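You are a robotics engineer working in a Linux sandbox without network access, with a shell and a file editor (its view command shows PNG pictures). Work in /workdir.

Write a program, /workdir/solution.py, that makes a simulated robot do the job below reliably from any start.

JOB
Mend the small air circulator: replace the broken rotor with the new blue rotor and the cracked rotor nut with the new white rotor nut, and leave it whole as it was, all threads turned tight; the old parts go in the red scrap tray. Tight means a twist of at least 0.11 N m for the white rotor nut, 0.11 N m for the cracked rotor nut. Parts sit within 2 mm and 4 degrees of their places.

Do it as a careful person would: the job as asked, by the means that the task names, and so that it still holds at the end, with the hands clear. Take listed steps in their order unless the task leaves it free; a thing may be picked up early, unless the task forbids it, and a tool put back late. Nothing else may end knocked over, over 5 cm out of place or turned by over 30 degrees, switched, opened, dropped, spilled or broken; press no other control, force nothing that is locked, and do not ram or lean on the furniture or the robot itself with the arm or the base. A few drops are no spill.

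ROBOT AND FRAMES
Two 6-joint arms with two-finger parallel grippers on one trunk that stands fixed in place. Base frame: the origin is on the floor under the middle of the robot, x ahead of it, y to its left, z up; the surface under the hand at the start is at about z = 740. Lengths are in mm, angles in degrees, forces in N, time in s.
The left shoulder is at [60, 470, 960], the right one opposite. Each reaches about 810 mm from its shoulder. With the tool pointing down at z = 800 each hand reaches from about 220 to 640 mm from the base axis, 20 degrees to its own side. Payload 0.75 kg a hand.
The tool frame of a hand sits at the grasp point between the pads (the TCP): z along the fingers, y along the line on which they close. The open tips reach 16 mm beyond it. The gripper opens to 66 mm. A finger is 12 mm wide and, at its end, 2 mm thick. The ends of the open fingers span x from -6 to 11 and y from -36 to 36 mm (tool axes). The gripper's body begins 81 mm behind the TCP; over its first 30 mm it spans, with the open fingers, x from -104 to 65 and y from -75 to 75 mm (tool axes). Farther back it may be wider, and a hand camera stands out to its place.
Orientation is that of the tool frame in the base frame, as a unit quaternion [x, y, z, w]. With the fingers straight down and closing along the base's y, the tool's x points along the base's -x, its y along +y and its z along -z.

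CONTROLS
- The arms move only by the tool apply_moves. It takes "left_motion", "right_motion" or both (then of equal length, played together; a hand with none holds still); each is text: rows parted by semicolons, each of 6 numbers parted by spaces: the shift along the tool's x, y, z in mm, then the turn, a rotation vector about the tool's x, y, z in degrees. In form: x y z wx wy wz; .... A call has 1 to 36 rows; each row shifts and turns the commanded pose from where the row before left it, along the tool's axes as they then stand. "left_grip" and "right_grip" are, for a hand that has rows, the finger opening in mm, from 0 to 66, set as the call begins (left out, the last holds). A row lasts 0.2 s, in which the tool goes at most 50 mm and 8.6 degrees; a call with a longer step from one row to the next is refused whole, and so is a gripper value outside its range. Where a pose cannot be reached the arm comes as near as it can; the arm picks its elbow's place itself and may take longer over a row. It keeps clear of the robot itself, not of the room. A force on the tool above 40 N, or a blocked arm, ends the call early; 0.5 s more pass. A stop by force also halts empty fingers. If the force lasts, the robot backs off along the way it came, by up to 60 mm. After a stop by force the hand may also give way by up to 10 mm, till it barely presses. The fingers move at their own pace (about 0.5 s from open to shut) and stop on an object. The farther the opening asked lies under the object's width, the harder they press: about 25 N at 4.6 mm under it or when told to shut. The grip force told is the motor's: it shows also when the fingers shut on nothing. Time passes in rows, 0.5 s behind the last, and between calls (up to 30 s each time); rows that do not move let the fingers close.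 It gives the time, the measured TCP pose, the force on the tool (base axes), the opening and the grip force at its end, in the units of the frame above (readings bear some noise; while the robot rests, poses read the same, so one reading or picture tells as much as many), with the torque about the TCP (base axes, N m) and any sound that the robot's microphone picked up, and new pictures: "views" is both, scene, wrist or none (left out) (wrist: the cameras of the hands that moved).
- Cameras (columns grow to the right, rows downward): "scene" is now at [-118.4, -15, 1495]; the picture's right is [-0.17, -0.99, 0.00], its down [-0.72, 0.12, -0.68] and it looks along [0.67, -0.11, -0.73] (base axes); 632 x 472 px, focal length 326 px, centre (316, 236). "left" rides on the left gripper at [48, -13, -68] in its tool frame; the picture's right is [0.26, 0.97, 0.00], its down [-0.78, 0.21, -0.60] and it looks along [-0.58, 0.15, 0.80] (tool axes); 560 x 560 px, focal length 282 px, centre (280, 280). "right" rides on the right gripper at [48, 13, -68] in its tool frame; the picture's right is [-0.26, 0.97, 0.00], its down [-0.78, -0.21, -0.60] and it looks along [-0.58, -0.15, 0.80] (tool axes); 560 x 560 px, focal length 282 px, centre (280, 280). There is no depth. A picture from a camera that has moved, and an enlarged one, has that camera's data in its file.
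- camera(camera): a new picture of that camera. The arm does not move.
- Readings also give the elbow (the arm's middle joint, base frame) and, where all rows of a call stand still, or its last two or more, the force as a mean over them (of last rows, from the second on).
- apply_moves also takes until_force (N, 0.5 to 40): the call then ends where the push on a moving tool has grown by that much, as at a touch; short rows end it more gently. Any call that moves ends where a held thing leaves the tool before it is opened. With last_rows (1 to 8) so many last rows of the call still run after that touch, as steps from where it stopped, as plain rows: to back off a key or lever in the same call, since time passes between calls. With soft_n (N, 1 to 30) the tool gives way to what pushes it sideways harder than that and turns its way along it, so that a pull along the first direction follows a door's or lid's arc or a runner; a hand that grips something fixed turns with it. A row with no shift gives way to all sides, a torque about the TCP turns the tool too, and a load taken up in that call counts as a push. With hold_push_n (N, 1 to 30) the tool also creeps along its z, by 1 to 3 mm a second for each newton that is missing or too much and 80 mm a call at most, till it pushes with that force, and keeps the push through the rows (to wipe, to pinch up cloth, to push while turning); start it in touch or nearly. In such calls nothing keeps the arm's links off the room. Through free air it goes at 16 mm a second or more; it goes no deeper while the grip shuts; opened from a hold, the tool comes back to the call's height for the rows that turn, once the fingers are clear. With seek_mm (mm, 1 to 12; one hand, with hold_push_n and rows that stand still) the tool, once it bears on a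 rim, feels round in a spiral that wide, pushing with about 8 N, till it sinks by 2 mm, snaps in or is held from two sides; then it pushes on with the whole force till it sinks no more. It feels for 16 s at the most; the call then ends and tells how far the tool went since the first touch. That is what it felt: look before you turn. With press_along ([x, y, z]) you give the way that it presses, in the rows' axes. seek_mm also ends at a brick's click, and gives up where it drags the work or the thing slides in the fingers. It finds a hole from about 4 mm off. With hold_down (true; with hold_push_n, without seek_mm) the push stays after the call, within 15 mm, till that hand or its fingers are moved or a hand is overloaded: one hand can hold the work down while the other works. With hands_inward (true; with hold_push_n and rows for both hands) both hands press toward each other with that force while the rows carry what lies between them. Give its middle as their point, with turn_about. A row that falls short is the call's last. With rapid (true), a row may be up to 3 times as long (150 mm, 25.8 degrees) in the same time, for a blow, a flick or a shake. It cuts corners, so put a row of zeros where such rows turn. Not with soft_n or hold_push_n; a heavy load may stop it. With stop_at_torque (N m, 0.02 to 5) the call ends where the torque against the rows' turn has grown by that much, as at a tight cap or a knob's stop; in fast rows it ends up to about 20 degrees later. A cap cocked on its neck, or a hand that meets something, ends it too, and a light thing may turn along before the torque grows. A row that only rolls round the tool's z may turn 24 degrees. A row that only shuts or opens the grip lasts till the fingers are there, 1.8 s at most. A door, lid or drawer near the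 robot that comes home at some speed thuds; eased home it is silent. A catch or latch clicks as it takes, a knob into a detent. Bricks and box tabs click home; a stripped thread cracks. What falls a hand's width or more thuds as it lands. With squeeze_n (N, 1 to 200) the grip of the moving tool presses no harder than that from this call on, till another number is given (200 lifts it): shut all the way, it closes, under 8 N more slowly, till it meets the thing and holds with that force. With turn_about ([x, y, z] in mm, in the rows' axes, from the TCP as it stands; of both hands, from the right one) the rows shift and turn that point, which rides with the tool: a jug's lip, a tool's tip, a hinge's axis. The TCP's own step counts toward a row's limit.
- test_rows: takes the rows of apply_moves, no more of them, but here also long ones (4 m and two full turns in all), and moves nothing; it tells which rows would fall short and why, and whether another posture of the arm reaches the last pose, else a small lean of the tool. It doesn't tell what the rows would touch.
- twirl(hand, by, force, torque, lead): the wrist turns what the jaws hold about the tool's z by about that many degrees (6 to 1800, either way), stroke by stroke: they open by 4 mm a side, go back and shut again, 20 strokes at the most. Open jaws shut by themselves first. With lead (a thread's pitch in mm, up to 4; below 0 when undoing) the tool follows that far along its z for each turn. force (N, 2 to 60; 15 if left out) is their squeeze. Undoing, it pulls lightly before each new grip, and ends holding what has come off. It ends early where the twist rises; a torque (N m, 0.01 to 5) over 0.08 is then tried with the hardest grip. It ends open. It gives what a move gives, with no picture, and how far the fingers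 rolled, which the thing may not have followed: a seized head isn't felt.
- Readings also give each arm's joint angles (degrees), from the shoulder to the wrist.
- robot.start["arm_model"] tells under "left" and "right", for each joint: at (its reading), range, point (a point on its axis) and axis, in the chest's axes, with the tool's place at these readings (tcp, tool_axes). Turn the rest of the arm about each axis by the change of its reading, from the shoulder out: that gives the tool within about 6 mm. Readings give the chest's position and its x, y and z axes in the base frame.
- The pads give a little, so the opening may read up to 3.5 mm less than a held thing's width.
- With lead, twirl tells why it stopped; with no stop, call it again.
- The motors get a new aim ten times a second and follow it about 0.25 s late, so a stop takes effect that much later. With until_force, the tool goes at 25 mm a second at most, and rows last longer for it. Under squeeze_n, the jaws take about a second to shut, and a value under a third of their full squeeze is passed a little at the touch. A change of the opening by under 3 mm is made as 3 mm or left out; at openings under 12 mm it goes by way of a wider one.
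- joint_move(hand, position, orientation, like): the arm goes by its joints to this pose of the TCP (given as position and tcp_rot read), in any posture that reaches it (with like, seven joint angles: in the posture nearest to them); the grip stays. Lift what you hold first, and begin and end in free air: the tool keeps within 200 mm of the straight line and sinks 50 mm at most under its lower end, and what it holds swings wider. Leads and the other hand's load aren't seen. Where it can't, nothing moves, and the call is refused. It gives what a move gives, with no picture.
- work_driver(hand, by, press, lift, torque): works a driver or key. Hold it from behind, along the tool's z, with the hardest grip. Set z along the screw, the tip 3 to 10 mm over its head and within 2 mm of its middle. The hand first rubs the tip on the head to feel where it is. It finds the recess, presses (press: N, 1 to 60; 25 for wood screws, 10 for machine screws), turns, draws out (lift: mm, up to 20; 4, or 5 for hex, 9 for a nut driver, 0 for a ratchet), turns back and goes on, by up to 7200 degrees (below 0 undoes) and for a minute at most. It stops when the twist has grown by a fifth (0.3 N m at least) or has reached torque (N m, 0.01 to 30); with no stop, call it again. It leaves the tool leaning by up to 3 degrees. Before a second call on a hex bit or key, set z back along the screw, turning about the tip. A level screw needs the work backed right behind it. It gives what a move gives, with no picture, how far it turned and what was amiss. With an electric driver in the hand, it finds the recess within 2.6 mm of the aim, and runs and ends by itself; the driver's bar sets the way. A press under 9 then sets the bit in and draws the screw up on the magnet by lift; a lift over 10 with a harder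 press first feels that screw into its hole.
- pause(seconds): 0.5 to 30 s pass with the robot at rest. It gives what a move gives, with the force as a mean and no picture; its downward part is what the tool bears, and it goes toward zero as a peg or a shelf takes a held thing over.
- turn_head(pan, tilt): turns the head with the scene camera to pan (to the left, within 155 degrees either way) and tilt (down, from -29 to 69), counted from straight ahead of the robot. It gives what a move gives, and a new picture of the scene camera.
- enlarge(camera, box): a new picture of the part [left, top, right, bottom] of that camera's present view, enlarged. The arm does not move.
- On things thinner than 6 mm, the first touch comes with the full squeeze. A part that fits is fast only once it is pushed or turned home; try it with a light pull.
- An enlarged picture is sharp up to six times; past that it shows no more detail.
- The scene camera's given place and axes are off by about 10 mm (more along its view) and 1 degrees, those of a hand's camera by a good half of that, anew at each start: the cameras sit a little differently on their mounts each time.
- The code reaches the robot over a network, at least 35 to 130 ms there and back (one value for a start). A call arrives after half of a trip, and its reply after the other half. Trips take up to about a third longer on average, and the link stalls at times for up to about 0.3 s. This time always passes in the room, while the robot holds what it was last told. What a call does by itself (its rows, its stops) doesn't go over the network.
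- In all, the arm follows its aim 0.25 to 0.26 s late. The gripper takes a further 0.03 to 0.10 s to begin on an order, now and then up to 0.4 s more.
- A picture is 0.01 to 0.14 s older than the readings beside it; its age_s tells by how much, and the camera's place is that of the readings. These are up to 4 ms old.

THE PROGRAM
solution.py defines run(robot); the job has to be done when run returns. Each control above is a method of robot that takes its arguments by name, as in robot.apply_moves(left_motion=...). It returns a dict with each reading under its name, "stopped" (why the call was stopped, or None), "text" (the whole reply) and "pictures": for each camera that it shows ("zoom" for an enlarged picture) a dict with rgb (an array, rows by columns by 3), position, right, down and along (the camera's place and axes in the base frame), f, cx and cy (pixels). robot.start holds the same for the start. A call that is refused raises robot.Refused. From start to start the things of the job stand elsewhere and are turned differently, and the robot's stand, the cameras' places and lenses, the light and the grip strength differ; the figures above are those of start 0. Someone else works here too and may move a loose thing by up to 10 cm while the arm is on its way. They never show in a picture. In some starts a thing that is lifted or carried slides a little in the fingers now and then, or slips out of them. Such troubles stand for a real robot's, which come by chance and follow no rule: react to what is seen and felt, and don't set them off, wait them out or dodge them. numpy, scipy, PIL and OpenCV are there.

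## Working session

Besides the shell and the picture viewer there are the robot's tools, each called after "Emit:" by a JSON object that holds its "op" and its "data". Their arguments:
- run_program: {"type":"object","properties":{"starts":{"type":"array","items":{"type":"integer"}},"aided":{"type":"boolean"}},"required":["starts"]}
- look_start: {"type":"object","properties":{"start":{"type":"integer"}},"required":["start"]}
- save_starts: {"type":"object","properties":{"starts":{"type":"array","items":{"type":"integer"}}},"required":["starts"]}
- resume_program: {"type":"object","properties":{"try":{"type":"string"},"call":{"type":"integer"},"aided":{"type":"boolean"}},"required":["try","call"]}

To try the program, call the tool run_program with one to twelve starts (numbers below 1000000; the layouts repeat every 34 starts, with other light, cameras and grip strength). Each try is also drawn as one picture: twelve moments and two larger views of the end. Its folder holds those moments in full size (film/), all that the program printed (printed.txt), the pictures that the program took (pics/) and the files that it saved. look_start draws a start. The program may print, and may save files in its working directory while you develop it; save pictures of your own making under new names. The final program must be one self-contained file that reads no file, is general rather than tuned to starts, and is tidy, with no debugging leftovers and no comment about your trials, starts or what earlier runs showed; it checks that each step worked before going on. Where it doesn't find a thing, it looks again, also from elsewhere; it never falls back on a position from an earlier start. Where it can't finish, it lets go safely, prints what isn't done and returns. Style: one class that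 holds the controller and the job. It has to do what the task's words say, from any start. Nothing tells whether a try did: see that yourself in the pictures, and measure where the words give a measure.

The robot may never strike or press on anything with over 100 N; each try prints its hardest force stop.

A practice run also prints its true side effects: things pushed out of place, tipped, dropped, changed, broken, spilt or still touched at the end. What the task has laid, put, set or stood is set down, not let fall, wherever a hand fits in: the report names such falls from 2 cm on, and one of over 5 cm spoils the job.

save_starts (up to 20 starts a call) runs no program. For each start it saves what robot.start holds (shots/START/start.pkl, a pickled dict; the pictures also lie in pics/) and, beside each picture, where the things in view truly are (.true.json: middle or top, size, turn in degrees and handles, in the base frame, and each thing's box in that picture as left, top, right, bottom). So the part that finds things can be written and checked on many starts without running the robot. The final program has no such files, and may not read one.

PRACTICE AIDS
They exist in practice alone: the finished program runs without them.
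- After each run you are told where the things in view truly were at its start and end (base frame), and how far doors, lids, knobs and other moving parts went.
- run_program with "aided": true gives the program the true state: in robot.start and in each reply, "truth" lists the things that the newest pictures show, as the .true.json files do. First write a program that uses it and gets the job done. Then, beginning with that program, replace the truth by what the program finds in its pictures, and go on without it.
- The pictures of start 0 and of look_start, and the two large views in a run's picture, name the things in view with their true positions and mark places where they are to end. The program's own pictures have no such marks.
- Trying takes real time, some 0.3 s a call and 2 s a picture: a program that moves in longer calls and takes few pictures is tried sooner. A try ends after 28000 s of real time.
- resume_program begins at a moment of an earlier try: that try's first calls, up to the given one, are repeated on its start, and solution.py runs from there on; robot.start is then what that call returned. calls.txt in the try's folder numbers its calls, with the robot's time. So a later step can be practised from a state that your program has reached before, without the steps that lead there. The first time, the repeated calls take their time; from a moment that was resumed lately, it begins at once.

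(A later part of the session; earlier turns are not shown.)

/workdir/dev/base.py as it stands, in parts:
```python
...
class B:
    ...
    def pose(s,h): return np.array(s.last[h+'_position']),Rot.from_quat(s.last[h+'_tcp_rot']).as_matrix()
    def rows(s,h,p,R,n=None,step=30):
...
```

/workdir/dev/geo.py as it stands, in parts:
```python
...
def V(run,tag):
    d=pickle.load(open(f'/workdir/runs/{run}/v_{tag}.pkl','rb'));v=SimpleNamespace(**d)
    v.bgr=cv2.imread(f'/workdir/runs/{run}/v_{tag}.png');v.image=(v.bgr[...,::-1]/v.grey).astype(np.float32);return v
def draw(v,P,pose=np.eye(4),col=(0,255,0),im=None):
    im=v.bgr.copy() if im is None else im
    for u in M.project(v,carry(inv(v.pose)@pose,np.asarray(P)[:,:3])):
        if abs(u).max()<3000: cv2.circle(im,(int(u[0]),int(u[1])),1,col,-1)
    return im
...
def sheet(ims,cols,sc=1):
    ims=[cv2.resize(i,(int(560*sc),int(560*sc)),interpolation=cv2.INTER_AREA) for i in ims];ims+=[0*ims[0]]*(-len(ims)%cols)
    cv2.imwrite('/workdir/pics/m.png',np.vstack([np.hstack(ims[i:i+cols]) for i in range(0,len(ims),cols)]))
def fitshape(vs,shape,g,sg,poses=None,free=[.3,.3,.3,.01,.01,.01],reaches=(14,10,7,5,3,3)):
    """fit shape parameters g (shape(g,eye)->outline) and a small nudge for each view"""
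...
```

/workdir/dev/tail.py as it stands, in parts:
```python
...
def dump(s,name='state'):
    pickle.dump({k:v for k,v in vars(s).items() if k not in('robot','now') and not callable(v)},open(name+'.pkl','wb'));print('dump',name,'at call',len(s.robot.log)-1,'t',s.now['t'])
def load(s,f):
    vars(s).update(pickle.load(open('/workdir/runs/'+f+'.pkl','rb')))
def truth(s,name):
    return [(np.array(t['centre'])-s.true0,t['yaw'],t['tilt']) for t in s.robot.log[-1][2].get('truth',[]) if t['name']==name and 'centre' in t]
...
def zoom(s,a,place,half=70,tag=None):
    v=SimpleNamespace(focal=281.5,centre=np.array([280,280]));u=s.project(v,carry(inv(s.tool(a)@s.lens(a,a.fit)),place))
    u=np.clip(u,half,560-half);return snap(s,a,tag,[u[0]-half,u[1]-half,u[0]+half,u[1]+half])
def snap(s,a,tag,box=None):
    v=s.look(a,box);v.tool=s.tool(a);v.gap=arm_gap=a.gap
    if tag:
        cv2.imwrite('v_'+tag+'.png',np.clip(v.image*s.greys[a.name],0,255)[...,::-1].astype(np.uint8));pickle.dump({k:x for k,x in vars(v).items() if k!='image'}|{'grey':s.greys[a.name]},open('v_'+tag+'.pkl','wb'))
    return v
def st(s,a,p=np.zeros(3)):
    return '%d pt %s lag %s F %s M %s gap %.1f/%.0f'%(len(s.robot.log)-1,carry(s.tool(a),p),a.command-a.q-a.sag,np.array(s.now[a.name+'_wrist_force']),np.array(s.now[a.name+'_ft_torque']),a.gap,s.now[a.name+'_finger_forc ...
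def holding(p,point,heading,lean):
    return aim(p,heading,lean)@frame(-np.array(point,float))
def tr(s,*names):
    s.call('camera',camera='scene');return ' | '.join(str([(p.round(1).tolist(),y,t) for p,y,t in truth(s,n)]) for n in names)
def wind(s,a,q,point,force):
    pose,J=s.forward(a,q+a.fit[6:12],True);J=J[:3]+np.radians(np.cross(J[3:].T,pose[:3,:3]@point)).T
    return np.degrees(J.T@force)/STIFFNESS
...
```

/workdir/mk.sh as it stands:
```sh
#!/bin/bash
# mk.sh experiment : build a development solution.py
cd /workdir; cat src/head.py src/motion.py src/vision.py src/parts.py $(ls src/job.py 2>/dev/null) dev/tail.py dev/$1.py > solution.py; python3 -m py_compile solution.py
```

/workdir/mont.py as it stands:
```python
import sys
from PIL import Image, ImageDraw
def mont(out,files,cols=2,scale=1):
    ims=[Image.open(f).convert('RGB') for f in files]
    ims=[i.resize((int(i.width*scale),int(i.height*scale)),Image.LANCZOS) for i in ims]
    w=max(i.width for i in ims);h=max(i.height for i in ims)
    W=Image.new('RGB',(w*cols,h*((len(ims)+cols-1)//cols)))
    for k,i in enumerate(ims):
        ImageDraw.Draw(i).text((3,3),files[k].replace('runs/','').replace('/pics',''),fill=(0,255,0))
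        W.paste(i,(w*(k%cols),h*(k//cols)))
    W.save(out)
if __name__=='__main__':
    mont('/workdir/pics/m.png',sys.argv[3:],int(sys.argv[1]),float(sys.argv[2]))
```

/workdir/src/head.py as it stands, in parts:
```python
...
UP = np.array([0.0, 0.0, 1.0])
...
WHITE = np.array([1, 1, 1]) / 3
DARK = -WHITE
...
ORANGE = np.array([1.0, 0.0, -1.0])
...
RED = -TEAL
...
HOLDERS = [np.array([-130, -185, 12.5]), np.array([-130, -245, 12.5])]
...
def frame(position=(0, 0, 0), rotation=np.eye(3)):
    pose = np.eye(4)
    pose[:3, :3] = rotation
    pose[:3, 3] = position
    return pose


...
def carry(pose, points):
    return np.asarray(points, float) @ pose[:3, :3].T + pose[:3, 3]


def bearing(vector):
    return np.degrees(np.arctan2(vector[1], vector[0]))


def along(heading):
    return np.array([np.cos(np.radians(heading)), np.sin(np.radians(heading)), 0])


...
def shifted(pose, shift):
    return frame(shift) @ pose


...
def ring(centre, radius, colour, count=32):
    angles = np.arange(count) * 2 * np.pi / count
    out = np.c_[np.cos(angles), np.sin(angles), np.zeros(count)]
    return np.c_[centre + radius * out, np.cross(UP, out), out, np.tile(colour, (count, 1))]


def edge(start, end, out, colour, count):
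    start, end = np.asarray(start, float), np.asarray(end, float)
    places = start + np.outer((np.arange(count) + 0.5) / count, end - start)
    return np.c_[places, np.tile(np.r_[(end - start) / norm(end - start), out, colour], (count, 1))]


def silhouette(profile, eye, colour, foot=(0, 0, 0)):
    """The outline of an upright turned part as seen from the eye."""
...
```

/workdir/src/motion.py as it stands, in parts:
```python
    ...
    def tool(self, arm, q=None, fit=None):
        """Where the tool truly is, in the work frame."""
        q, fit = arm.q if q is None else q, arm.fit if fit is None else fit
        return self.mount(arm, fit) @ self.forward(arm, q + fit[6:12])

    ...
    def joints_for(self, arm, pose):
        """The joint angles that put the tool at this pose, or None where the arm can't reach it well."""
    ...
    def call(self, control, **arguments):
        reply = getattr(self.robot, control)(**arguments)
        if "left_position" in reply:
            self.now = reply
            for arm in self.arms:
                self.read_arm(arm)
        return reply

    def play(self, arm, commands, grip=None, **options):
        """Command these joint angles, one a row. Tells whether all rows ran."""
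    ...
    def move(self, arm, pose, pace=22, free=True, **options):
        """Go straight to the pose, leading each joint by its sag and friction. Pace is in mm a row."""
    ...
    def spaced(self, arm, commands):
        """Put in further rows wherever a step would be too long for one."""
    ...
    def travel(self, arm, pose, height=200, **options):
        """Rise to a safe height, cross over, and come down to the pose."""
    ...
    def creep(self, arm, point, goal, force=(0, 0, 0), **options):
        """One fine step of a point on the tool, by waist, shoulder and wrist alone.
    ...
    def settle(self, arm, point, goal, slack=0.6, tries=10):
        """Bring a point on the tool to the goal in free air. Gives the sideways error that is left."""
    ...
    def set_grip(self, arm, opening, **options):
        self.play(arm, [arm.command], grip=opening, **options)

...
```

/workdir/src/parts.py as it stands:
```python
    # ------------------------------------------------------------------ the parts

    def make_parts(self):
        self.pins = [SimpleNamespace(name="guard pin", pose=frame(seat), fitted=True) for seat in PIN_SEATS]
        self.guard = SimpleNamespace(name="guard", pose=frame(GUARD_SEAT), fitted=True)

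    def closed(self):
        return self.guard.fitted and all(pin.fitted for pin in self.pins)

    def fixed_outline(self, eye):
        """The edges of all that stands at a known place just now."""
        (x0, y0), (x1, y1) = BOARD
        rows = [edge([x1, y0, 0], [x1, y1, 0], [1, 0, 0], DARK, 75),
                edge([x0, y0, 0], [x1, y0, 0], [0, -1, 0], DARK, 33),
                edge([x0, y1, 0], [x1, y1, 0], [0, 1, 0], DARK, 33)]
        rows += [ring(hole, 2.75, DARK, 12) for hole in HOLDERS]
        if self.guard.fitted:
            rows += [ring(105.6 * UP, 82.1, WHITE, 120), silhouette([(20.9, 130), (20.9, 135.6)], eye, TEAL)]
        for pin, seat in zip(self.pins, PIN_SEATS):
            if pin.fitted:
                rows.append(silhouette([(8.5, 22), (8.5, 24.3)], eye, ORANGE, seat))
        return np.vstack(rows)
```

View /workdir/pics/m.png

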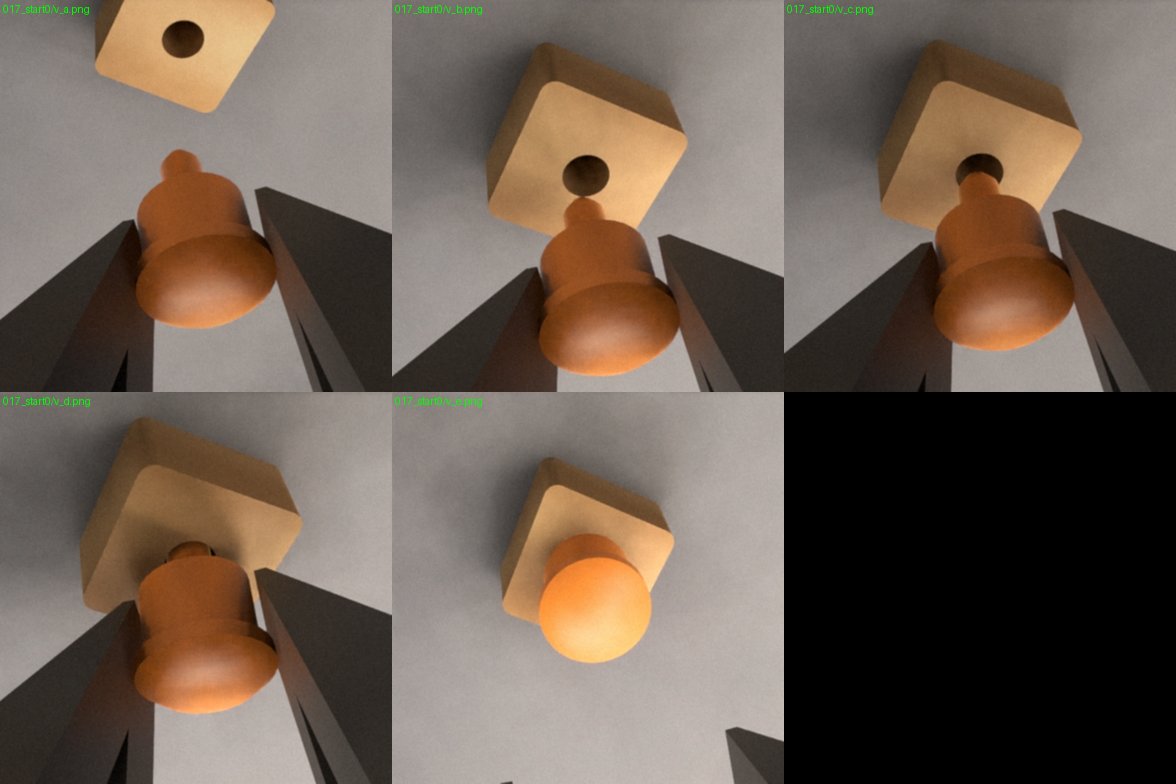

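```bash
cd /workdir && cat >> dev/tail.py <<'E'
def tp(s,name):
    s.call('camera',camera='scene');return truth(s,name)
def around(s,a,place,tag,half,views):
    "zoom pictures of a place from several headings: (heading,lean,distance along camera axis)"
    for i,(hd,lean,d) in enumerate(views):
        T=holding(place,carry(a.lens,[0,-d*0.25,d]),hd,lean)
        if s.joints_for(a,T) is None: print('no reach',tag,i);continue
        s.travel(a,T,height=max(170,T[2,3]),grip=66) if i==0 else s.move(a,T)
        zoom(s,a,place,half,'%s%d'%(tag,i))
E
cat > dev/x6.py <<'E'
def main(s):
    load(s,'017_start0/state');s.true0=np.array([470,-235,749]);a=s.right
    G=np.array([2,0,9.5])
    around(s,a,HOLDERS[0]+5*UP,'h',70,[(40,15,130),(-40,15,130),(110,15,130),(40,35,130)])
    around(s,a,HOLDERS[1],'k',70,[(40,0,130),(-40,15,130),(110,15,130)])
    around(s,a,np.array([-6,-96,105]),'l',70,[(0,0,130),(-70,10,130),(90,10,130),(20,35,130)])
    P=np.array([.5,87.5,116.7]);hd,lean=0,10
    s.travel(a,holding(P+14*UP,G,hd,lean),height=170,grip=28);zoom(s,a,P,70,'p0')
    s.move(a,holding(P,G,hd,lean));s.settle(a,G,P,.8,4)
    s.set_grip(a,0);print(st(s,a,G));dump(s,'g')
    if a.gap>19: return
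    w=wind(s,a,a.q,G,UP)
    for f in range(1,14):
        p=carry(s.tool(a),G);q=s.joints_for(a,holding(P*[1,1,0]+p[2]*UP,G,hd,lean))
        s.play(a,s.spaced(a,[q+a.sag+w*f+[0,-.55,0,0,0,0]]))
        p=carry(s.tool(a),G);print('R',f,(p-P).round(1),s.now['right_wrist_force'][2])
        if p[2]>P[2]+8: break
    print('T',tr(s,'guard pin','small fan body'));dump(s)
E
./mk.sh x6; tail -2 runs/017_start0/calls.txt
```

```text
106 163.8 s enlarge
107 163.9 s camera
```

Emit:
{"op": "resume_program", "data": {"try": "runs/017_start0", "call": 107, "aided": true}}

```text
start 0: the program ran to its end; ended at 269 s after 49 calls; force stops 0; side effects: sf pin0 is still touched; picture: runs/018_start0/film.png
truly, at the start (base frame, mm): blue rotor middle [520.0, -61.0, 763.0], turned -90.0 degrees; front guard middle [470.0, -235.0, 864.0], turned -90.0 degrees; white rotor nut middle [326.0, -233.0, 758.0], turned 18.0 degrees; guard pin middle [470.0, -143.0, 854.0], turned -90.0 degrees; guard pin middle [470.0, -327.0, 854.0], turned -90.0 degrees; broken rotor middle [463.0, -238.0, 835.0], turned -90.0 degrees; cracked rotor nut middle [470.0, -235.0, 858.0], turned -90.0 degrees; red scrap tray top [450.0, 119.0, 753.0], turned -90.0 degrees; small fan body middle [470.0, -235.0, 804.0], turned -90.0 degrees; red scrap tray middle [450.0, 119.0, 760.0], turned -90.0 degrees; fan parts board middle [450.0, -170.0, 750.0], turned -90.0 degrees
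truly, at the end (base frame, mm): blue rotor middle [520.0, -61.0, 763.0], turned -90.0 degrees; front guard middle [469.0, -239.0, 864.0], turned -94.0 degrees; white rotor nut middle [326.0, -233.0, 758.0], turned 18.0 degrees; guard pin middle [477.0, -147.0, 870.0], turned -93.0 degrees; guard pin middle [340.0, -420.0, 762.0], turned -57.0 degrees; broken rotor middle [462.0, -242.0, 835.0], turned -93.0 degrees; cracked rotor nut middle [469.0, -239.0, 858.0], turned -94.0 degrees; red scrap tray top [450.0, 119.0, 753.0], turned -90.0 degrees; small fan body middle [469.0, -239.0, 804.0], turned -94.0 degrees; fan parts board middle [450.0, -170.0, 750.0], turned -90.0 degrees; small air circulator leaflet middle [754.0, -249.0, 873.0], turned -91.0 degrees; red scrap tray middle [450.0, 119.0, 760.0], turned -90.0 degrees
```

```bash
cd /workdir && R=$(ls -d runs/* | tail -1); cat $R/out.txt; tail -1 $R/calls.txt; python3 mont.py 4 0.65 $R/v_*.png
```

```text
no reach h 3
36 pt [  0.08  87.88 115.66] lag [ 0.09  0.47  0.58 -0.2  -0.36  0.25] F [-0.7 -0.8  3.8] M [0.08 0.01 0.08] gap 15.5/25
dump g at call 36 t 259.0
R 1 [-0.4  0.5 -1. ] 0.4
R 2 [-0.5  0.5 -1. ] -1.1
R 3 [-0.5  0.5 -1. ] -2.9
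R 4 [-0.4  0.6 -0.9] -4.9
R 5 [-0.4  0.5 -0.9] -5.2
R 6 [-0.4  0.6 -0.9] -6.1
R 7 [ 0.8  0.2 -0.9] -6.4
R 8 [ 1.1  0.  -0.9] -5.8
R 9 [ 2.  -0.5 -0.5] -8.2
R 10 [ 2.3 -0.5 -0.3] -7.7
R 11 [3.2 0.1 3.2] -4.3
R 12 [ 5.3  0.8 14.7] -3.2
T [([7.0, 88.0, 121.0], -93.0, 1), ([-130.0, -185.0, 13.0], -57.0, 0)] | [([-1.0, -4.0, 55.0], -94.0, 0)]
dump state at call 49 t 269.0
real time 74 cpu 1
156 269.1 s camera
```

View /workdir/pics/m.png

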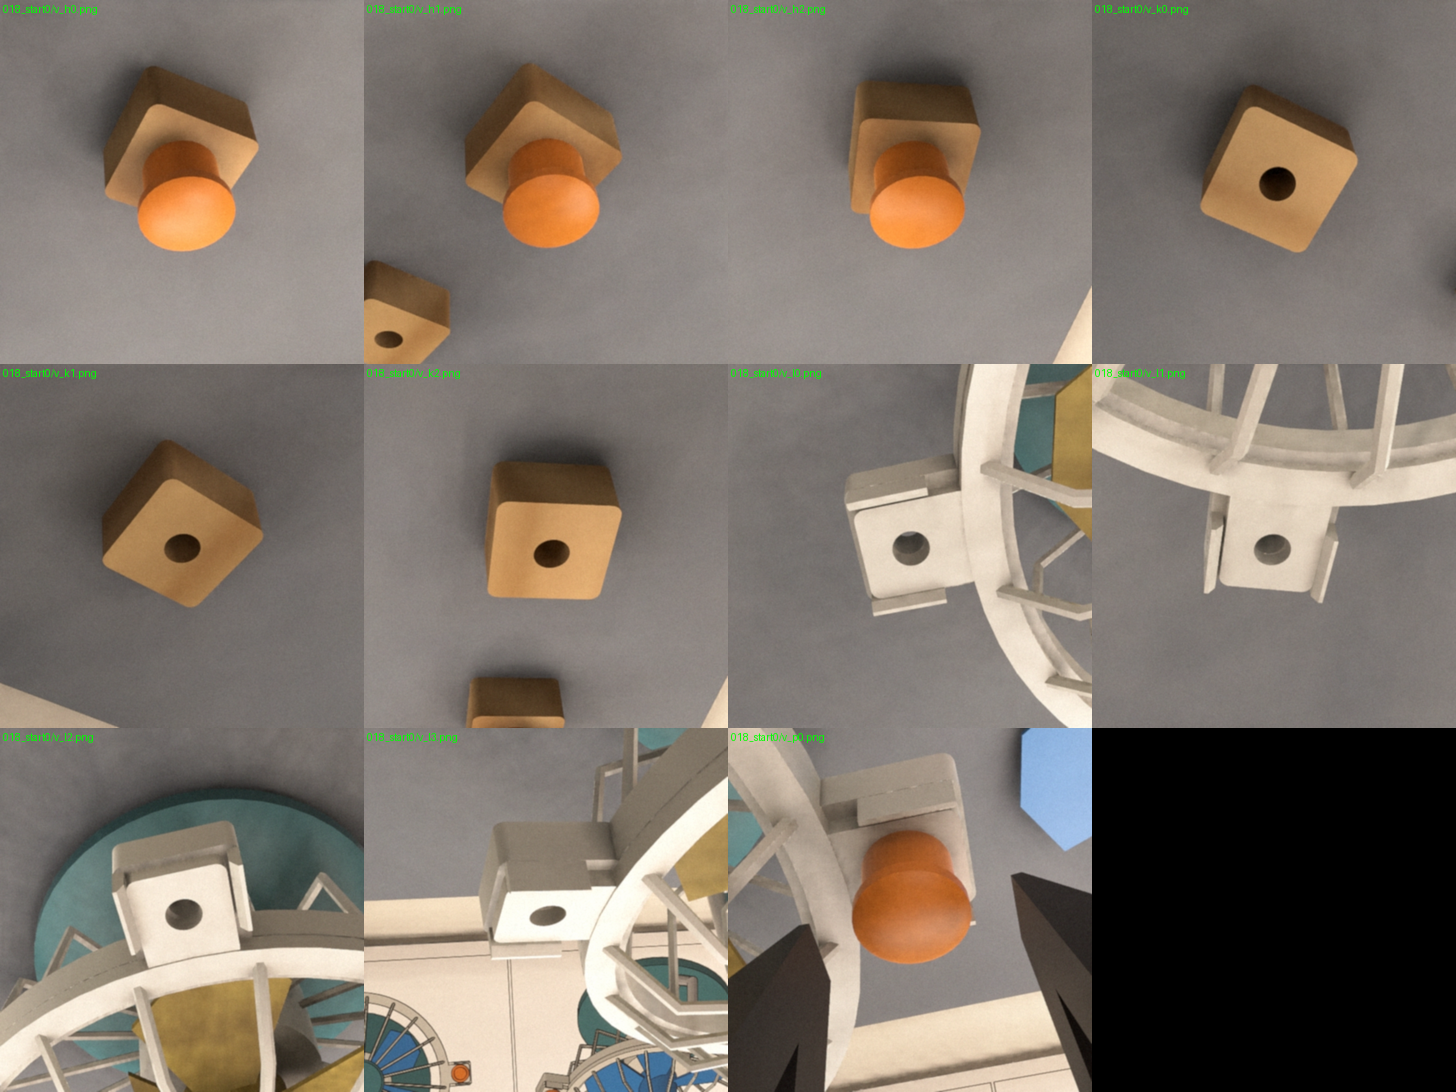

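```bash
cd /workdir && cat > dev/g1.py <<'E'
exec(open('/workdir/dev/geo.py').read())
R='018_start0'
def block(g,eye):
    h,z,r=g[:3];rows=[ring(z*UP,r,DARK,32)]
    for k in range(4):
        o=along(90*k);t=np.cross(UP,o)
        rows.append(edge(o*h-t*(h-2)+z*UP,o*h+t*(h-2)+z*UP,o,ORANGE+WHITE,14))
    return np.vstack(rows)
vs=[V(R,t) for t in ('k0','k1','k2')]
g,P=fitshape(vs,block,[10,12.5,3],[1,1,1],[frame(HOLDERS[1]*[1,1,0])]*3,free=[.7,.7,.3,.01,.01,.2])
print([p[:3,3] for p in P]);ims=[draw(v,block(g,None),p) for v,p in zip(vs,P)]
def shape(g,eye): return silhouette([(g[0],13),(g[0],g[1]),(g[2],g[3]),(g[2],g[4]),(g[5],25.2)],eye,RED)
vs=[V(R,t) for t in ('h0','h1','h2')]
def top(g,eye): return np.vstack([ring(g[1]*UP,g[0],RED+WHITE,40)])
g,P=fitshape(vs,top,[8.4,24],[1,1],[frame(HOLDERS[0]*[1,1,0])]*3,free=[.5,.5,.3,.01,.01,.01])
print([p[:3,3] for p in P]);ims+=[draw(v,top(g,carry(inv(p),v.pose[:3,3])),p) for v,p in zip(vs,P)]
sheet(ims,3,.8)
E
python3 dev/g1.py
cat > dev/x6.py <<'E'
def main(s):
    load(s,'018_start0/state');s.true0=np.array([470,-235,749]);a=s.right
    G=np.array([2,0,9.5]);H=HOLDERS[1]
    s.travel(a,holding(H+45*UP,G,20,10),height=170);zoom(s,a,carry(s.tool(a),G)-12*UP,60,'i0')
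    s.move(a,holding(H+28*UP,G,20,10));s.settle(a,G,H+27*UP);zoom(s,a,carry(s.tool(a),G)-12*UP,60,'i1');print(tr(s,'guard pin'))
    for z in (22,19,16): s.creep(a,G,H+z*UP);print(st(s,a,G))
    s.set_grip(a,28);s.move(a,shifted(s.tool(a),40*UP),free=False);print(tr(s,'guard pin'))
    F=np.array([-1,-4,0.])
    around(s,a,F+130*UP,'hub',90,[(0,30,130),(40,40,130),(-50,30,130)])
    P=F+131*UP;G=np.array([2,0,13.]);hd,lean=0,5
    s.travel(a,holding(P+18*UP,G,hd,lean),height=170,grip=56)
    s.move(a,holding(P,G,hd,lean));s.settle(a,G,P,.8,4)
    s.set_grip(a,0);print(st(s,a,G));snap(s,a,'g0');dump(s,'g')
    s.move(a,holding(P+12*UP,G,hd,lean),free=False);print(st(s,a,G));snap(s,a,'g1')
    s.move(a,holding(P+60*UP,G,hd,lean),free=False);print(st(s,a,G));snap(s,a,'g2')
    print('T',tr(s,'front guard','small fan body'));dump(s)
E
./mk.sh x6
```

```text
g [11.07 13.41  3.29] sd [0.05 0.5  0.02] [[88 88 88]
 [88 88 88]]
[array([-130.38, -244.75,    0.09]), array([-130.45, -245.06,    0.04]), array([-130.76, -244.24,   -0.05])]
g [ 8.51 25.76] sd [0.03 0.34] [[40 40 40]
 [40 40 40]]
[array([-129.85, -184.96,    0.28]), array([-130.22, -184.84,   -0.07]), array([-130.22, -184.45,   -0.05])]
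```

View /workdir/pics/m.png

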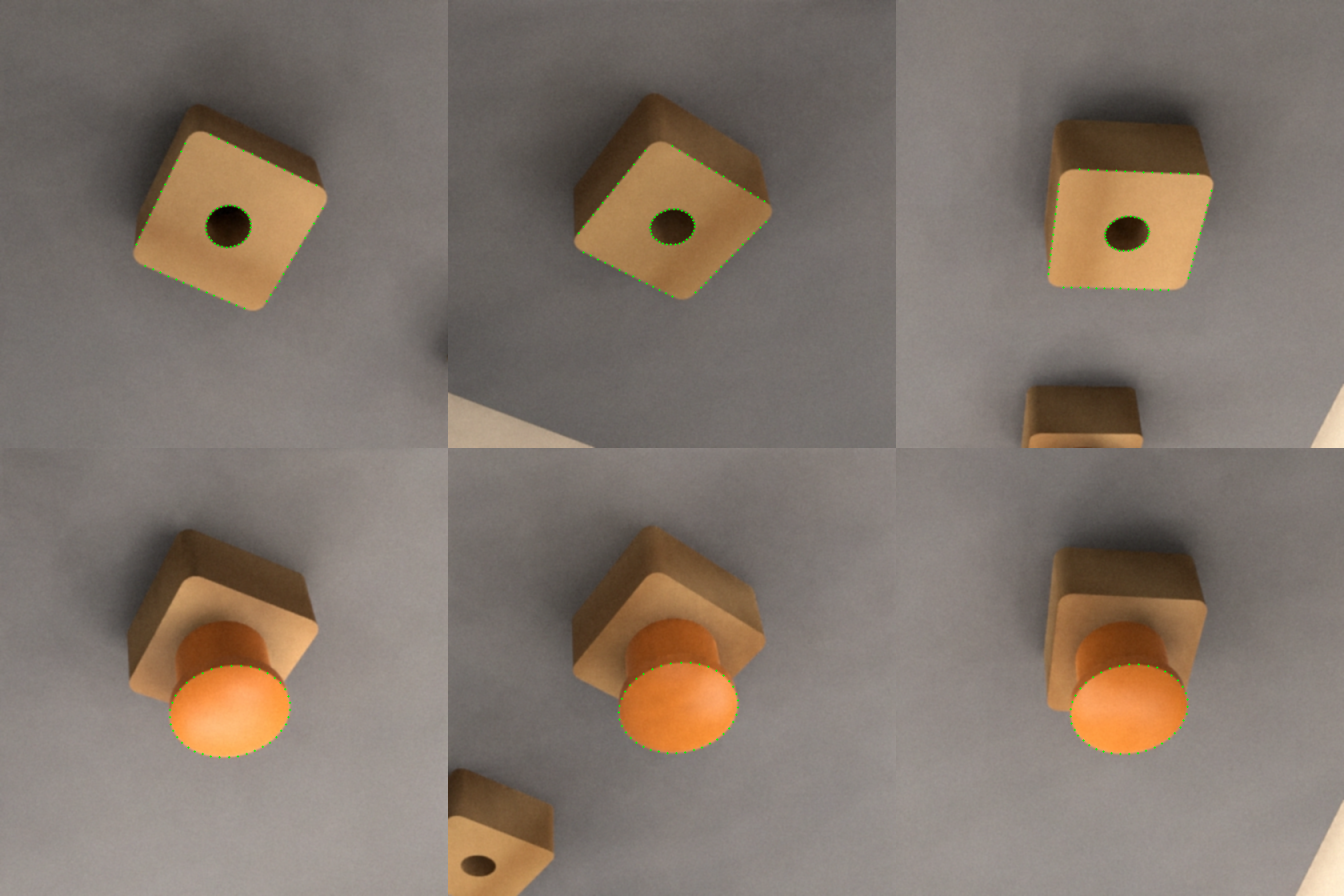

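Emit:
{"op": "resume_program", "data": {"try": "runs/018_start0", "call": 156, "aided": true}}

```text
start 0: the program ran to its end; ended at 323 s after 36 calls; force stops 0; side effects: sf guard is still touched; picture: runs/019_start0/film.png
truly, at the start (base frame, mm): blue rotor middle [520.0, -61.0, 763.0], turned -90.0 degrees; front guard middle [470.0, -235.0, 864.0], turned -90.0 degrees; white rotor nut middle [326.0, -233.0, 758.0], turned 18.0 degrees; guard pin middle [470.0, -143.0, 854.0], turned -90.0 degrees; guard pin middle [470.0, -327.0, 854.0], turned -90.0 degrees; broken rotor middle [463.0, -238.0, 835.0], turned -90.0 degrees; cracked rotor nut middle [470.0, -235.0, 858.0], turned -90.0 degrees; red scrap tray top [450.0, 119.0, 753.0], turned -90.0 degrees; small fan body middle [470.0, -235.0, 804.0], turned -90.0 degrees; red scrap tray middle [450.0, 119.0, 760.0], turned -90.0 degrees; fan parts board middle [450.0, -170.0, 750.0], turned -90.0 degrees
truly, at the end (base frame, mm): blue rotor middle [520.0, -61.0, 763.0], turned -90.0 degrees; front guard middle [469.0, -240.0, 920.0], turned -94.0 degrees; white rotor nut middle [326.0, -233.0, 758.0], turned 18.0 degrees; guard pin middle [340.0, -480.0, 762.0], turned -74.0 degrees; guard pin middle [340.0, -420.0, 762.0], turned -57.0 degrees; broken rotor middle [462.0, -242.0, 835.0], turned -93.0 degrees; cracked rotor nut middle [469.0, -239.0, 858.0], turned -94.0 degrees; red scrap tray top [450.0, 119.0, 753.0], turned -90.0 degrees; small fan body middle [469.0, -239.0, 804.0], turned -94.0 degrees; fan parts board middle [450.0, -170.0, 750.0], turned -90.0 degrees; small air circulator leaflet middle [754.0, -249.0, 873.0], turned -91.0 degrees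; red scrap tray middle [450.0, 119.0, 760.0], turned -90.0 degrees
```

```bash
cd /workdir && R=$(ls -d runs/* | tail -1); cat $R/out.txt; tail -1 $R/calls.txt; python3 mont.py 4 0.7 $R/v_*.png
```

```text
[([-129.0, -245.0, 30.0], -74.0, 1), ([-130.0, -185.0, 13.0], -57.0, 0)]
10 pt [-130.82 -244.58   34.29] lag [ 0.2   0.53 -0.01  0.03 -0.34 -0.23] F [-2.5 -0.2  1.7] M [-0.02  0.04 -0.02] gap 15.5/25
11 pt [-130.42 -244.7    32.7 ] lag [ 0.32  0.8   0.05 -0.2  -0.64  0.34] F [-6.  -2.2 11.7] M [-0.04  0.19  0.01] gap 15.5/25
12 pt [-128.96 -244.73   32.01] lag [ 0.29  1.3   0.01 -0.19 -0.55 -0.07] F [-8.1 -0.1 18.2] M [ 0.    0.11 -0.03] gap 15.5/25
[([-130.0, -245.0, 13.0], -74.0, 0), ([-130.0, -185.0, 13.0], -57.0, 0)]
30 pt [ -1.58  -3.99 132.46] lag [-0.26  0.75 -0.03 -0.07 -0.18  0.05] F [-2.8 -1.   3.1] M [0.04 0.13 0.15] gap 40.7/25
dump g at call 31 t 319.4
32 pt [ -2.16  -4.48 141.14] lag [-0.26 -0.83 -0.46 -0.   -0.24 -0.59] F [-0.4  0.3 -3.8] M [-0.01 -0.05 -0.05] gap 40.7/25
34 pt [ -2.26  -4.64 187.59] lag [-0.27 -0.9  -0.63  0.12 -0.08 -0.69] F [ 0.8 -0.2 -3. ] M [-0.01 -0.03 -0.1 ] gap 40.7/25
T [([-1.0, -5.0, 171.0], -94.0, 0)] | [([-1.0, -4.0, 55.0], -94.0, 0)]
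dump state at call 36 t 322.7
real time 69 cpu 1
192 323.0 s camera
```

View /workdir/pics/m.png

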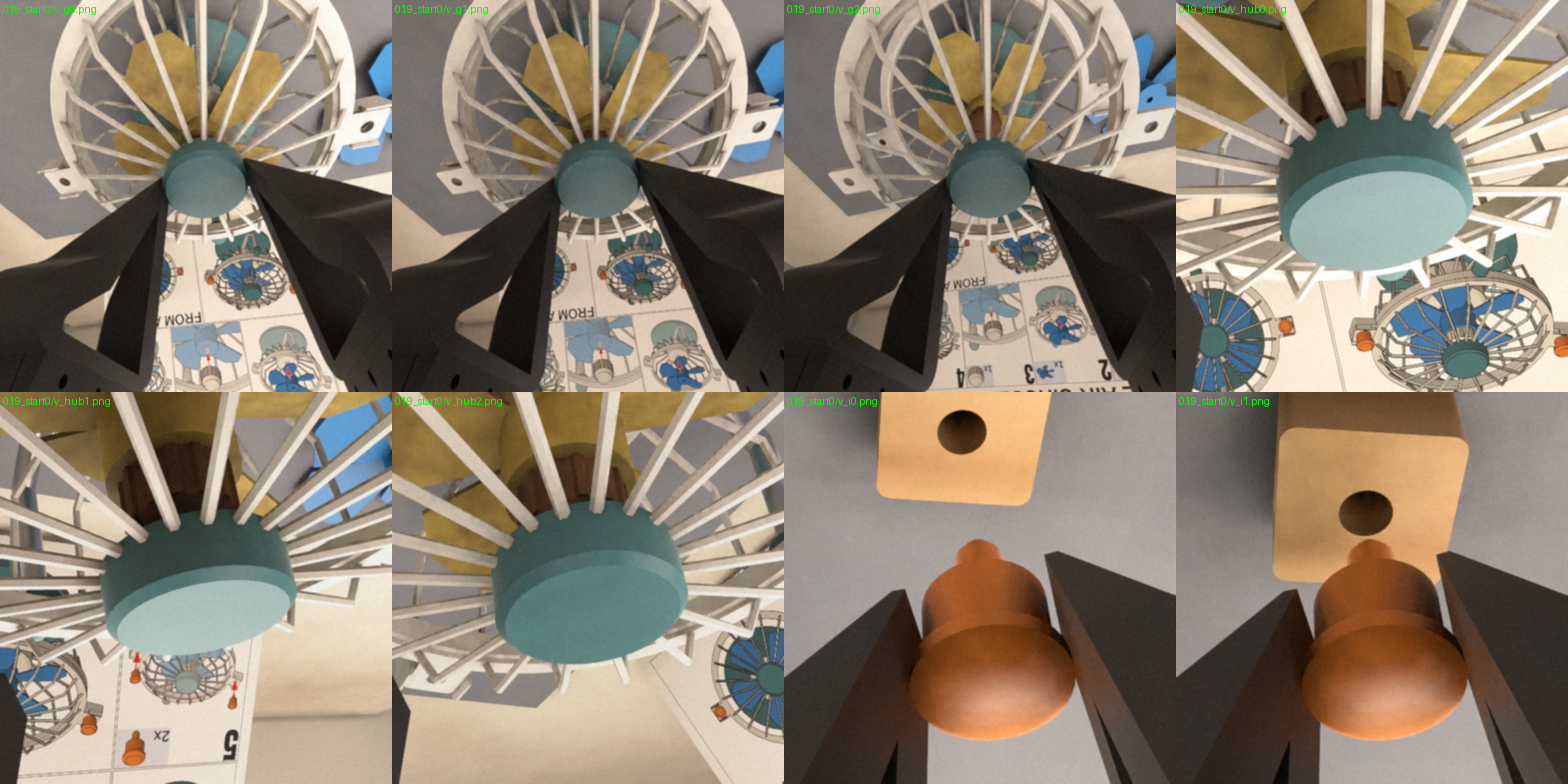

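```bash
cd /workdir && cat > dev/x6.py <<'E'
def main(s):
    load(s,'019_start0/state');s.true0=np.array([470,-235,749]);a=s.right
    G=np.array([2,0,13.]);P=np.array([30,-205,37.]);hd,lean=0,5
    s.travel(a,holding(P+20*UP,G,hd,lean),height=190);snap(s,a,'a0')
    s.move(a,holding(P+3*UP,G,hd,lean));print(st(s,a,G))
    for z in (0,-2): s.creep(a,G,P+z*UP);print(st(s,a,G))
    s.set_grip(a,56);s.move(a,holding(P+40*UP,G,hd,lean),free=False);snap(s,a,'a1');print(tr(s,'front guard'))
    F=np.array([-1,-4,0.])
    around(s,a,F+100*UP,'n',90,[(0,0,140),(40,35,130),(-50,30,130),(110,10,130)])
    around(s,a,F+100*UP,'o',280,[(0,0,170),(90,0,170),(-60,0,170)])
    around(s,a,F+[-6.4,-92,100],'q',70,[(0,0,130),(-70,10,130),(20,35,130)])
    dump(s)
E
./mk.sh x6; python3 - <<'E'
import json,glob,numpy as np
for k in range(34):
    d={}
    for f in glob.glob(f'/workdir/shots/{k}/pics/*.true.json'):
        for t in json.load(open(f))['things']:
            if 'centre' in t: d[t['name']]=t
    F=np.array(d['small fan body']['centre'][:2]);g=lambda n:(np.array(d[n]['centre'][:2])-F).astype(int).tolist() if n in d else None
    print(k,F.astype(int).tolist(),'nut',g('white rotor nut'),'rotor',g('blue rotor'),d.get('blue rotor',{}).get('yaw'),'brk',g('broken rotor'),d.get('broken rotor',{}).get('yaw'),'R%d L%d'%(np.hypot(*(F-[60,-470])),np.hypot(*(F-[60,470]))))
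E
```

```text
0 [470, -235] nut [-144, 2] rotor [50, 174] -90.0 brk [-7, -3] -90.0 R472 L815
1 [420, -85] nut [-41, -150] rotor [50, 174] -90.0 brk [-7, -3] -90.0 R527 L661
2 [470, -185] nut [-180, -186] rotor [50, 174] -90.0 brk [-7, -3] -90.0 R499 L772
3 [420, -185] nut [-27, -188] rotor [50, 174] -90.0 brk [-7, -3] -90.0 R459 L747
4 [520, -235] nut [-92, -202] rotor [50, 174] -90.0 brk [-7, -3] -90.0 R516 L841
5 [470, -135] nut [-167, -65] rotor [50, 174] -90.0 brk [-7, -3] -90.0 R529 L730
6 [420, -85] nut [37, -177] rotor [50, 174] -90.0 brk [-7, -3] -90.0 R527 L661
7 [470, -35] nut [-160, -192] rotor [50, 174] -90.0 brk [-7, -3] -90.0 R597 L650
8 [470, -135] nut [-88, 141] rotor [50, 174] -90.0 brk [-7, -3] -90.0 R529 L730
9 [420, -185] nut [7, -161] rotor [50, 174] -90.0 brk [-7, -3] -90.0 R459 L747
10 [470, -135] nut [-153, -87] rotor [50, 174] -90.0 brk [-7, -3] -90.0 R529 L730
11 [420, -135] nut [-147, -81] rotor [-49, 191] 97.0 brk [-7, -3] -90.0 R491 L704
12 [520, -235] nut [-21, -162] rotor [50, 174] -90.0 brk [-7, -3] -90.0 R516 L841
13 [420, -85] nut [-94, -169] rotor [50, 174] -90.0 brk [-7, -3] -90.0 R527 L661
14 [420, -235] nut [-37, -172] rotor [50, 174] -90.0 brk [-7, -3] -90.0 R429 L791
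15 [420, -85] nut [39, -183] rotor [50, 174] -90.0 brk [-7, -3] -90.0 R527 L661
16 [470, -135] nut [-169, 24] rotor [50, 174] -90.0 brk [-7, -3] -90.0 R529 L730
17 [520, -185] nut [-133, 70] rotor [50, 174] -90.0 brk [-7, -3] -90.0 R541 L800
18 [470, -135] nut [-173, -36] rotor [50, 174] -90.0 brk [-7, -3] -90.0 R529 L730
19 [420, -85] nut [-21, -180] rotor [50, 174] -90.0 brk [-7, -3] -90.0 R527 L661
20 [470, -85] nut [-135, -22] rotor [29, 183] -90.0 brk [-7, -3] -90.0 R562 L690
21 [420, -185] nut [-57, 164] rotor [50, 174] -90.0 brk [-7, -3] -90.0 R459 L747
22 [520, -185] nut [-115, -143] rotor [50, 174] -90.0 brk [-7, -3] -90.0 R541 L800
23 [420, -185] nut [-24, -134] rotor [50, 174] -90.0 brk [-7, -3] -90.0 R459 L747
24 [470, -185] nut [-30, -183] rotor [50, 174] -90.0 brk [-7, -3] -90.0 R499 L772
25 [420, -85] nut [-141, -138] rotor [50, 174] -90.0 brk [-7, -3] -90.0 R527 L661
26 [470, -35] nut [20, -178] rotor [50, 174] -90.0 brk [-7, -3] -90.0 R597 L650
27 [470, -135] nut [-157, -78] rotor [50, 174] -90.0 brk [-7, -3] -90.0 R529 L730
28 [470, -85] nut [13, -137] rotor [50, 174] -90.0 brk [-7, -3] -90.0 R562 L690
29 [420, -85] nut [-32, -179] rotor [50, 174] -90.0 brk [-7, -3] -90.0 R527 L661
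30 [570, -185] nut [16, -135] rotor [-2, 183] -4.0 brk [-7, -3] -90.0 R584 L830
31 [520, -135] nut [-154, -193] rotor [-35, 185] 99.0 brk [-7, -3] -90.0 R569 L760
32 [470, -135] nut [-178, -121] rotor [50, 174] -90.0 brk [-7, -3] -90.0 R529 L730
33 [470, -35] nut [-149, 30] rotor [50, 174] -90.0 brk [-7, -3] -90.0 R597 L650
```

Emit:
{"op": "resume_program", "data": {"try": "runs/019_start0", "call": 192, "aided": true}}

```text
start 0: the program ran to its end; ended at 404 s after 35 calls; force stops 0; side effects: none; picture: runs/020_start0/film.png
truly, at the start (base frame, mm): blue rotor middle [520.0, -61.0, 763.0], turned -90.0 degrees; front guard middle [470.0, -235.0, 864.0], turned -90.0 degrees; white rotor nut middle [326.0, -233.0, 758.0], turned 18.0 degrees; guard pin middle [470.0, -143.0, 854.0], turned -90.0 degrees; guard pin middle [470.0, -327.0, 854.0], turned -90.0 degrees; broken rotor middle [463.0, -238.0, 835.0], turned -90.0 degrees; cracked rotor nut middle [470.0, -235.0, 858.0], turned -90.0 degrees; red scrap tray top [450.0, 119.0, 753.0], turned -90.0 degrees; small fan body middle [470.0, -235.0, 804.0], turned -90.0 degrees; red scrap tray middle [450.0, 119.0, 760.0], turned -90.0 degrees; fan parts board middle [450.0, -170.0, 750.0], turned -90.0 degrees
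truly, at the end (base frame, mm): blue rotor middle [520.0, -61.0, 763.0], turned -90.0 degrees; front guard middle [501.0, -440.0, 770.0], turned -94.0 degrees; white rotor nut middle [326.0, -233.0, 758.0], turned 18.0 degrees; guard pin middle [340.0, -480.0, 762.0], turned -74.0 degrees; guard pin middle [340.0, -420.0, 762.0], turned -57.0 degrees; broken rotor middle [462.0, -242.0, 835.0], turned -93.0 degrees; cracked rotor nut middle [469.0, -239.0, 858.0], turned -94.0 degrees; red scrap tray top [450.0, 119.0, 753.0], turned -90.0 degrees; small fan body middle [469.0, -239.0, 804.0], turned -94.0 degrees; fan parts board middle [450.0, -170.0, 750.0], turned -90.0 degrees; small air circulator leaflet middle [754.0, -249.0, 873.0], turned -91.0 degrees; red scrap tray middle [450.0, 119.0, 760.0], turned -90.0 degrees
```

```bash
cd /workdir && R=$(ls -d runs/* | tail -1); cat $R/out.txt; tail -1 $R/calls.txt; python3 mont.py 4 0.7 $R/v_*.png
```

```text
4 pt [  29.33 -205.24   39.48] lag [ 0.01  0.59  0.43 -0.02  0.19 -0.46] F [-1.9  1.1  3.8] M [-0.07  0.07 -0.05] gap 40.7/25
5 pt [  29.65 -205.16   39.18] lag [ 0.08  0.86 -0.03  0.18 -0.45 -0.19] F [-4.9 -0.2  8.2] M [-0.69  0.41 -0.23] gap 40.7/25
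6 pt [  29.76 -205.14   39.18] lag [ 0.15  1.1   0.02 -0.16 -0.71  0.05] F [-7.   0.4  9.4] M [-0.73  0.42 -0.29] gap 40.7/25
[([31.0, -205.0, 21.0], -94.0, 0)]
dump state at call 35 t 404.1
real time 57 cpu 1
227 404.2 s enlarge
```

View /workdir/pics/m.png

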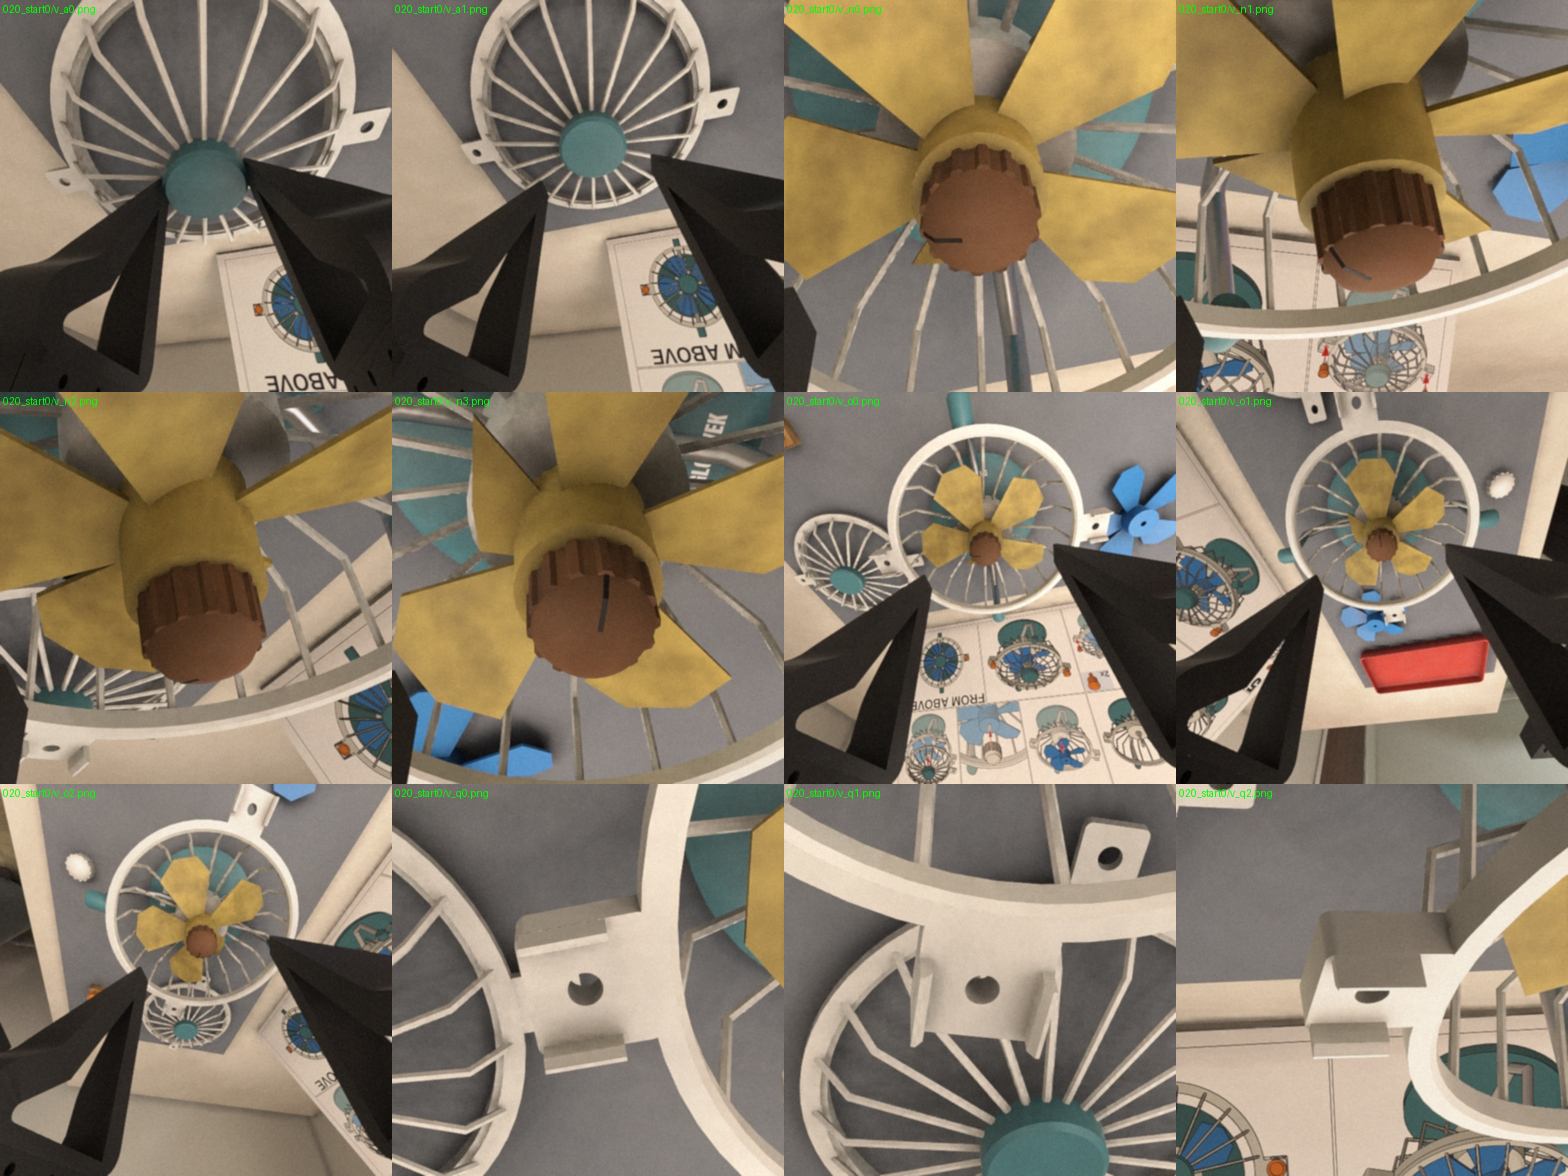

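```bash
cd /workdir && cat > dev/x6.py <<'E'
def main(s):
    load(s,'020_start0/state');s.true0=np.array([470,-235,749]);a=s.right
    G=np.array([0,0,8.]);P=np.array([-1,-4,112.]);hd=10
    s.travel(a,holding(P+25*UP,G,hd,0),height=180,grip=40)
    s.move(a,holding(P,G,hd,0));s.settle(a,G,P,.8,4);s.set_grip(a,0);print(st(s,a,G));dump(s,'g');zoom(s,a,P,90,'a')
    for k in range(8):
        d=np.array([0,0,0,0,0,1.])*(1.5 if k<4 else 8)*-np.sign(a.axes[5]@a.tool[:3,2])
        s.play(a,s.spaced(a,[a.command+d]));print(st(s,a,G),'hd %.1f'%bearing(-s.tool(a)[:3,0]),tr(s,'cracked rotor nut','broken rotor') if k in(3,7) else '')
        if abs(s.now['right_ft_torque'][2])>.35: break
    zoom(s,a,P,90,'b');dump(s)
E
./mk.sh x6
```

```text
(no output)
```

Emit:
{"op": "resume_program", "data": {"try": "runs/020_start0", "call": 227, "aided": true}}

```text
start 0: the program ran to its end; ended at 422 s after 18 calls; force stops 0; side effects: sf nut worn is still touched; picture: runs/021_start0/film.png
truly, at the start (base frame, mm): blue rotor middle [520.0, -61.0, 763.0], turned -90.0 degrees; front guard middle [470.0, -235.0, 864.0], turned -90.0 degrees; white rotor nut middle [326.0, -233.0, 758.0], turned 18.0 degrees; guard pin middle [470.0, -143.0, 854.0], turned -90.0 degrees; guard pin middle [470.0, -327.0, 854.0], turned -90.0 degrees; broken rotor middle [463.0, -238.0, 835.0], turned -90.0 degrees; cracked rotor nut middle [470.0, -235.0, 858.0], turned -90.0 degrees; red scrap tray top [450.0, 119.0, 753.0], turned -90.0 degrees; small fan body middle [470.0, -235.0, 804.0], turned -90.0 degrees; red scrap tray middle [450.0, 119.0, 760.0], turned -90.0 degrees; fan parts board middle [450.0, -170.0, 750.0], turned -90.0 degrees
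truly, at the end (base frame, mm): blue rotor middle [520.0, -61.0, 763.0], turned -90.0 degrees; front guard middle [501.0, -440.0, 770.0], turned -98.0 degrees; white rotor nut middle [326.0, -233.0, 758.0], turned 18.0 degrees; guard pin middle [340.0, -480.0, 762.0], turned -74.0 degrees; guard pin middle [340.0, -420.0, 762.0], turned -57.0 degrees; broken rotor middle [461.0, -242.0, 835.0], turned -101.0 degrees; cracked rotor nut middle [469.0, -240.0, 858.0], turned -63.0 degrees; red scrap tray top [450.0, 119.0, 753.0], turned -90.0 degrees; small fan body middle [469.0, -240.0, 804.0], turned -92.0 degrees; fan parts board middle [450.0, -170.0, 750.0], turned -90.0 degrees; small air circulator leaflet middle [754.0, -249.0, 873.0], turned -91.0 degrees; red scrap tray middle [450.0, 119.0, 760.0], turned -90.0 degrees
```

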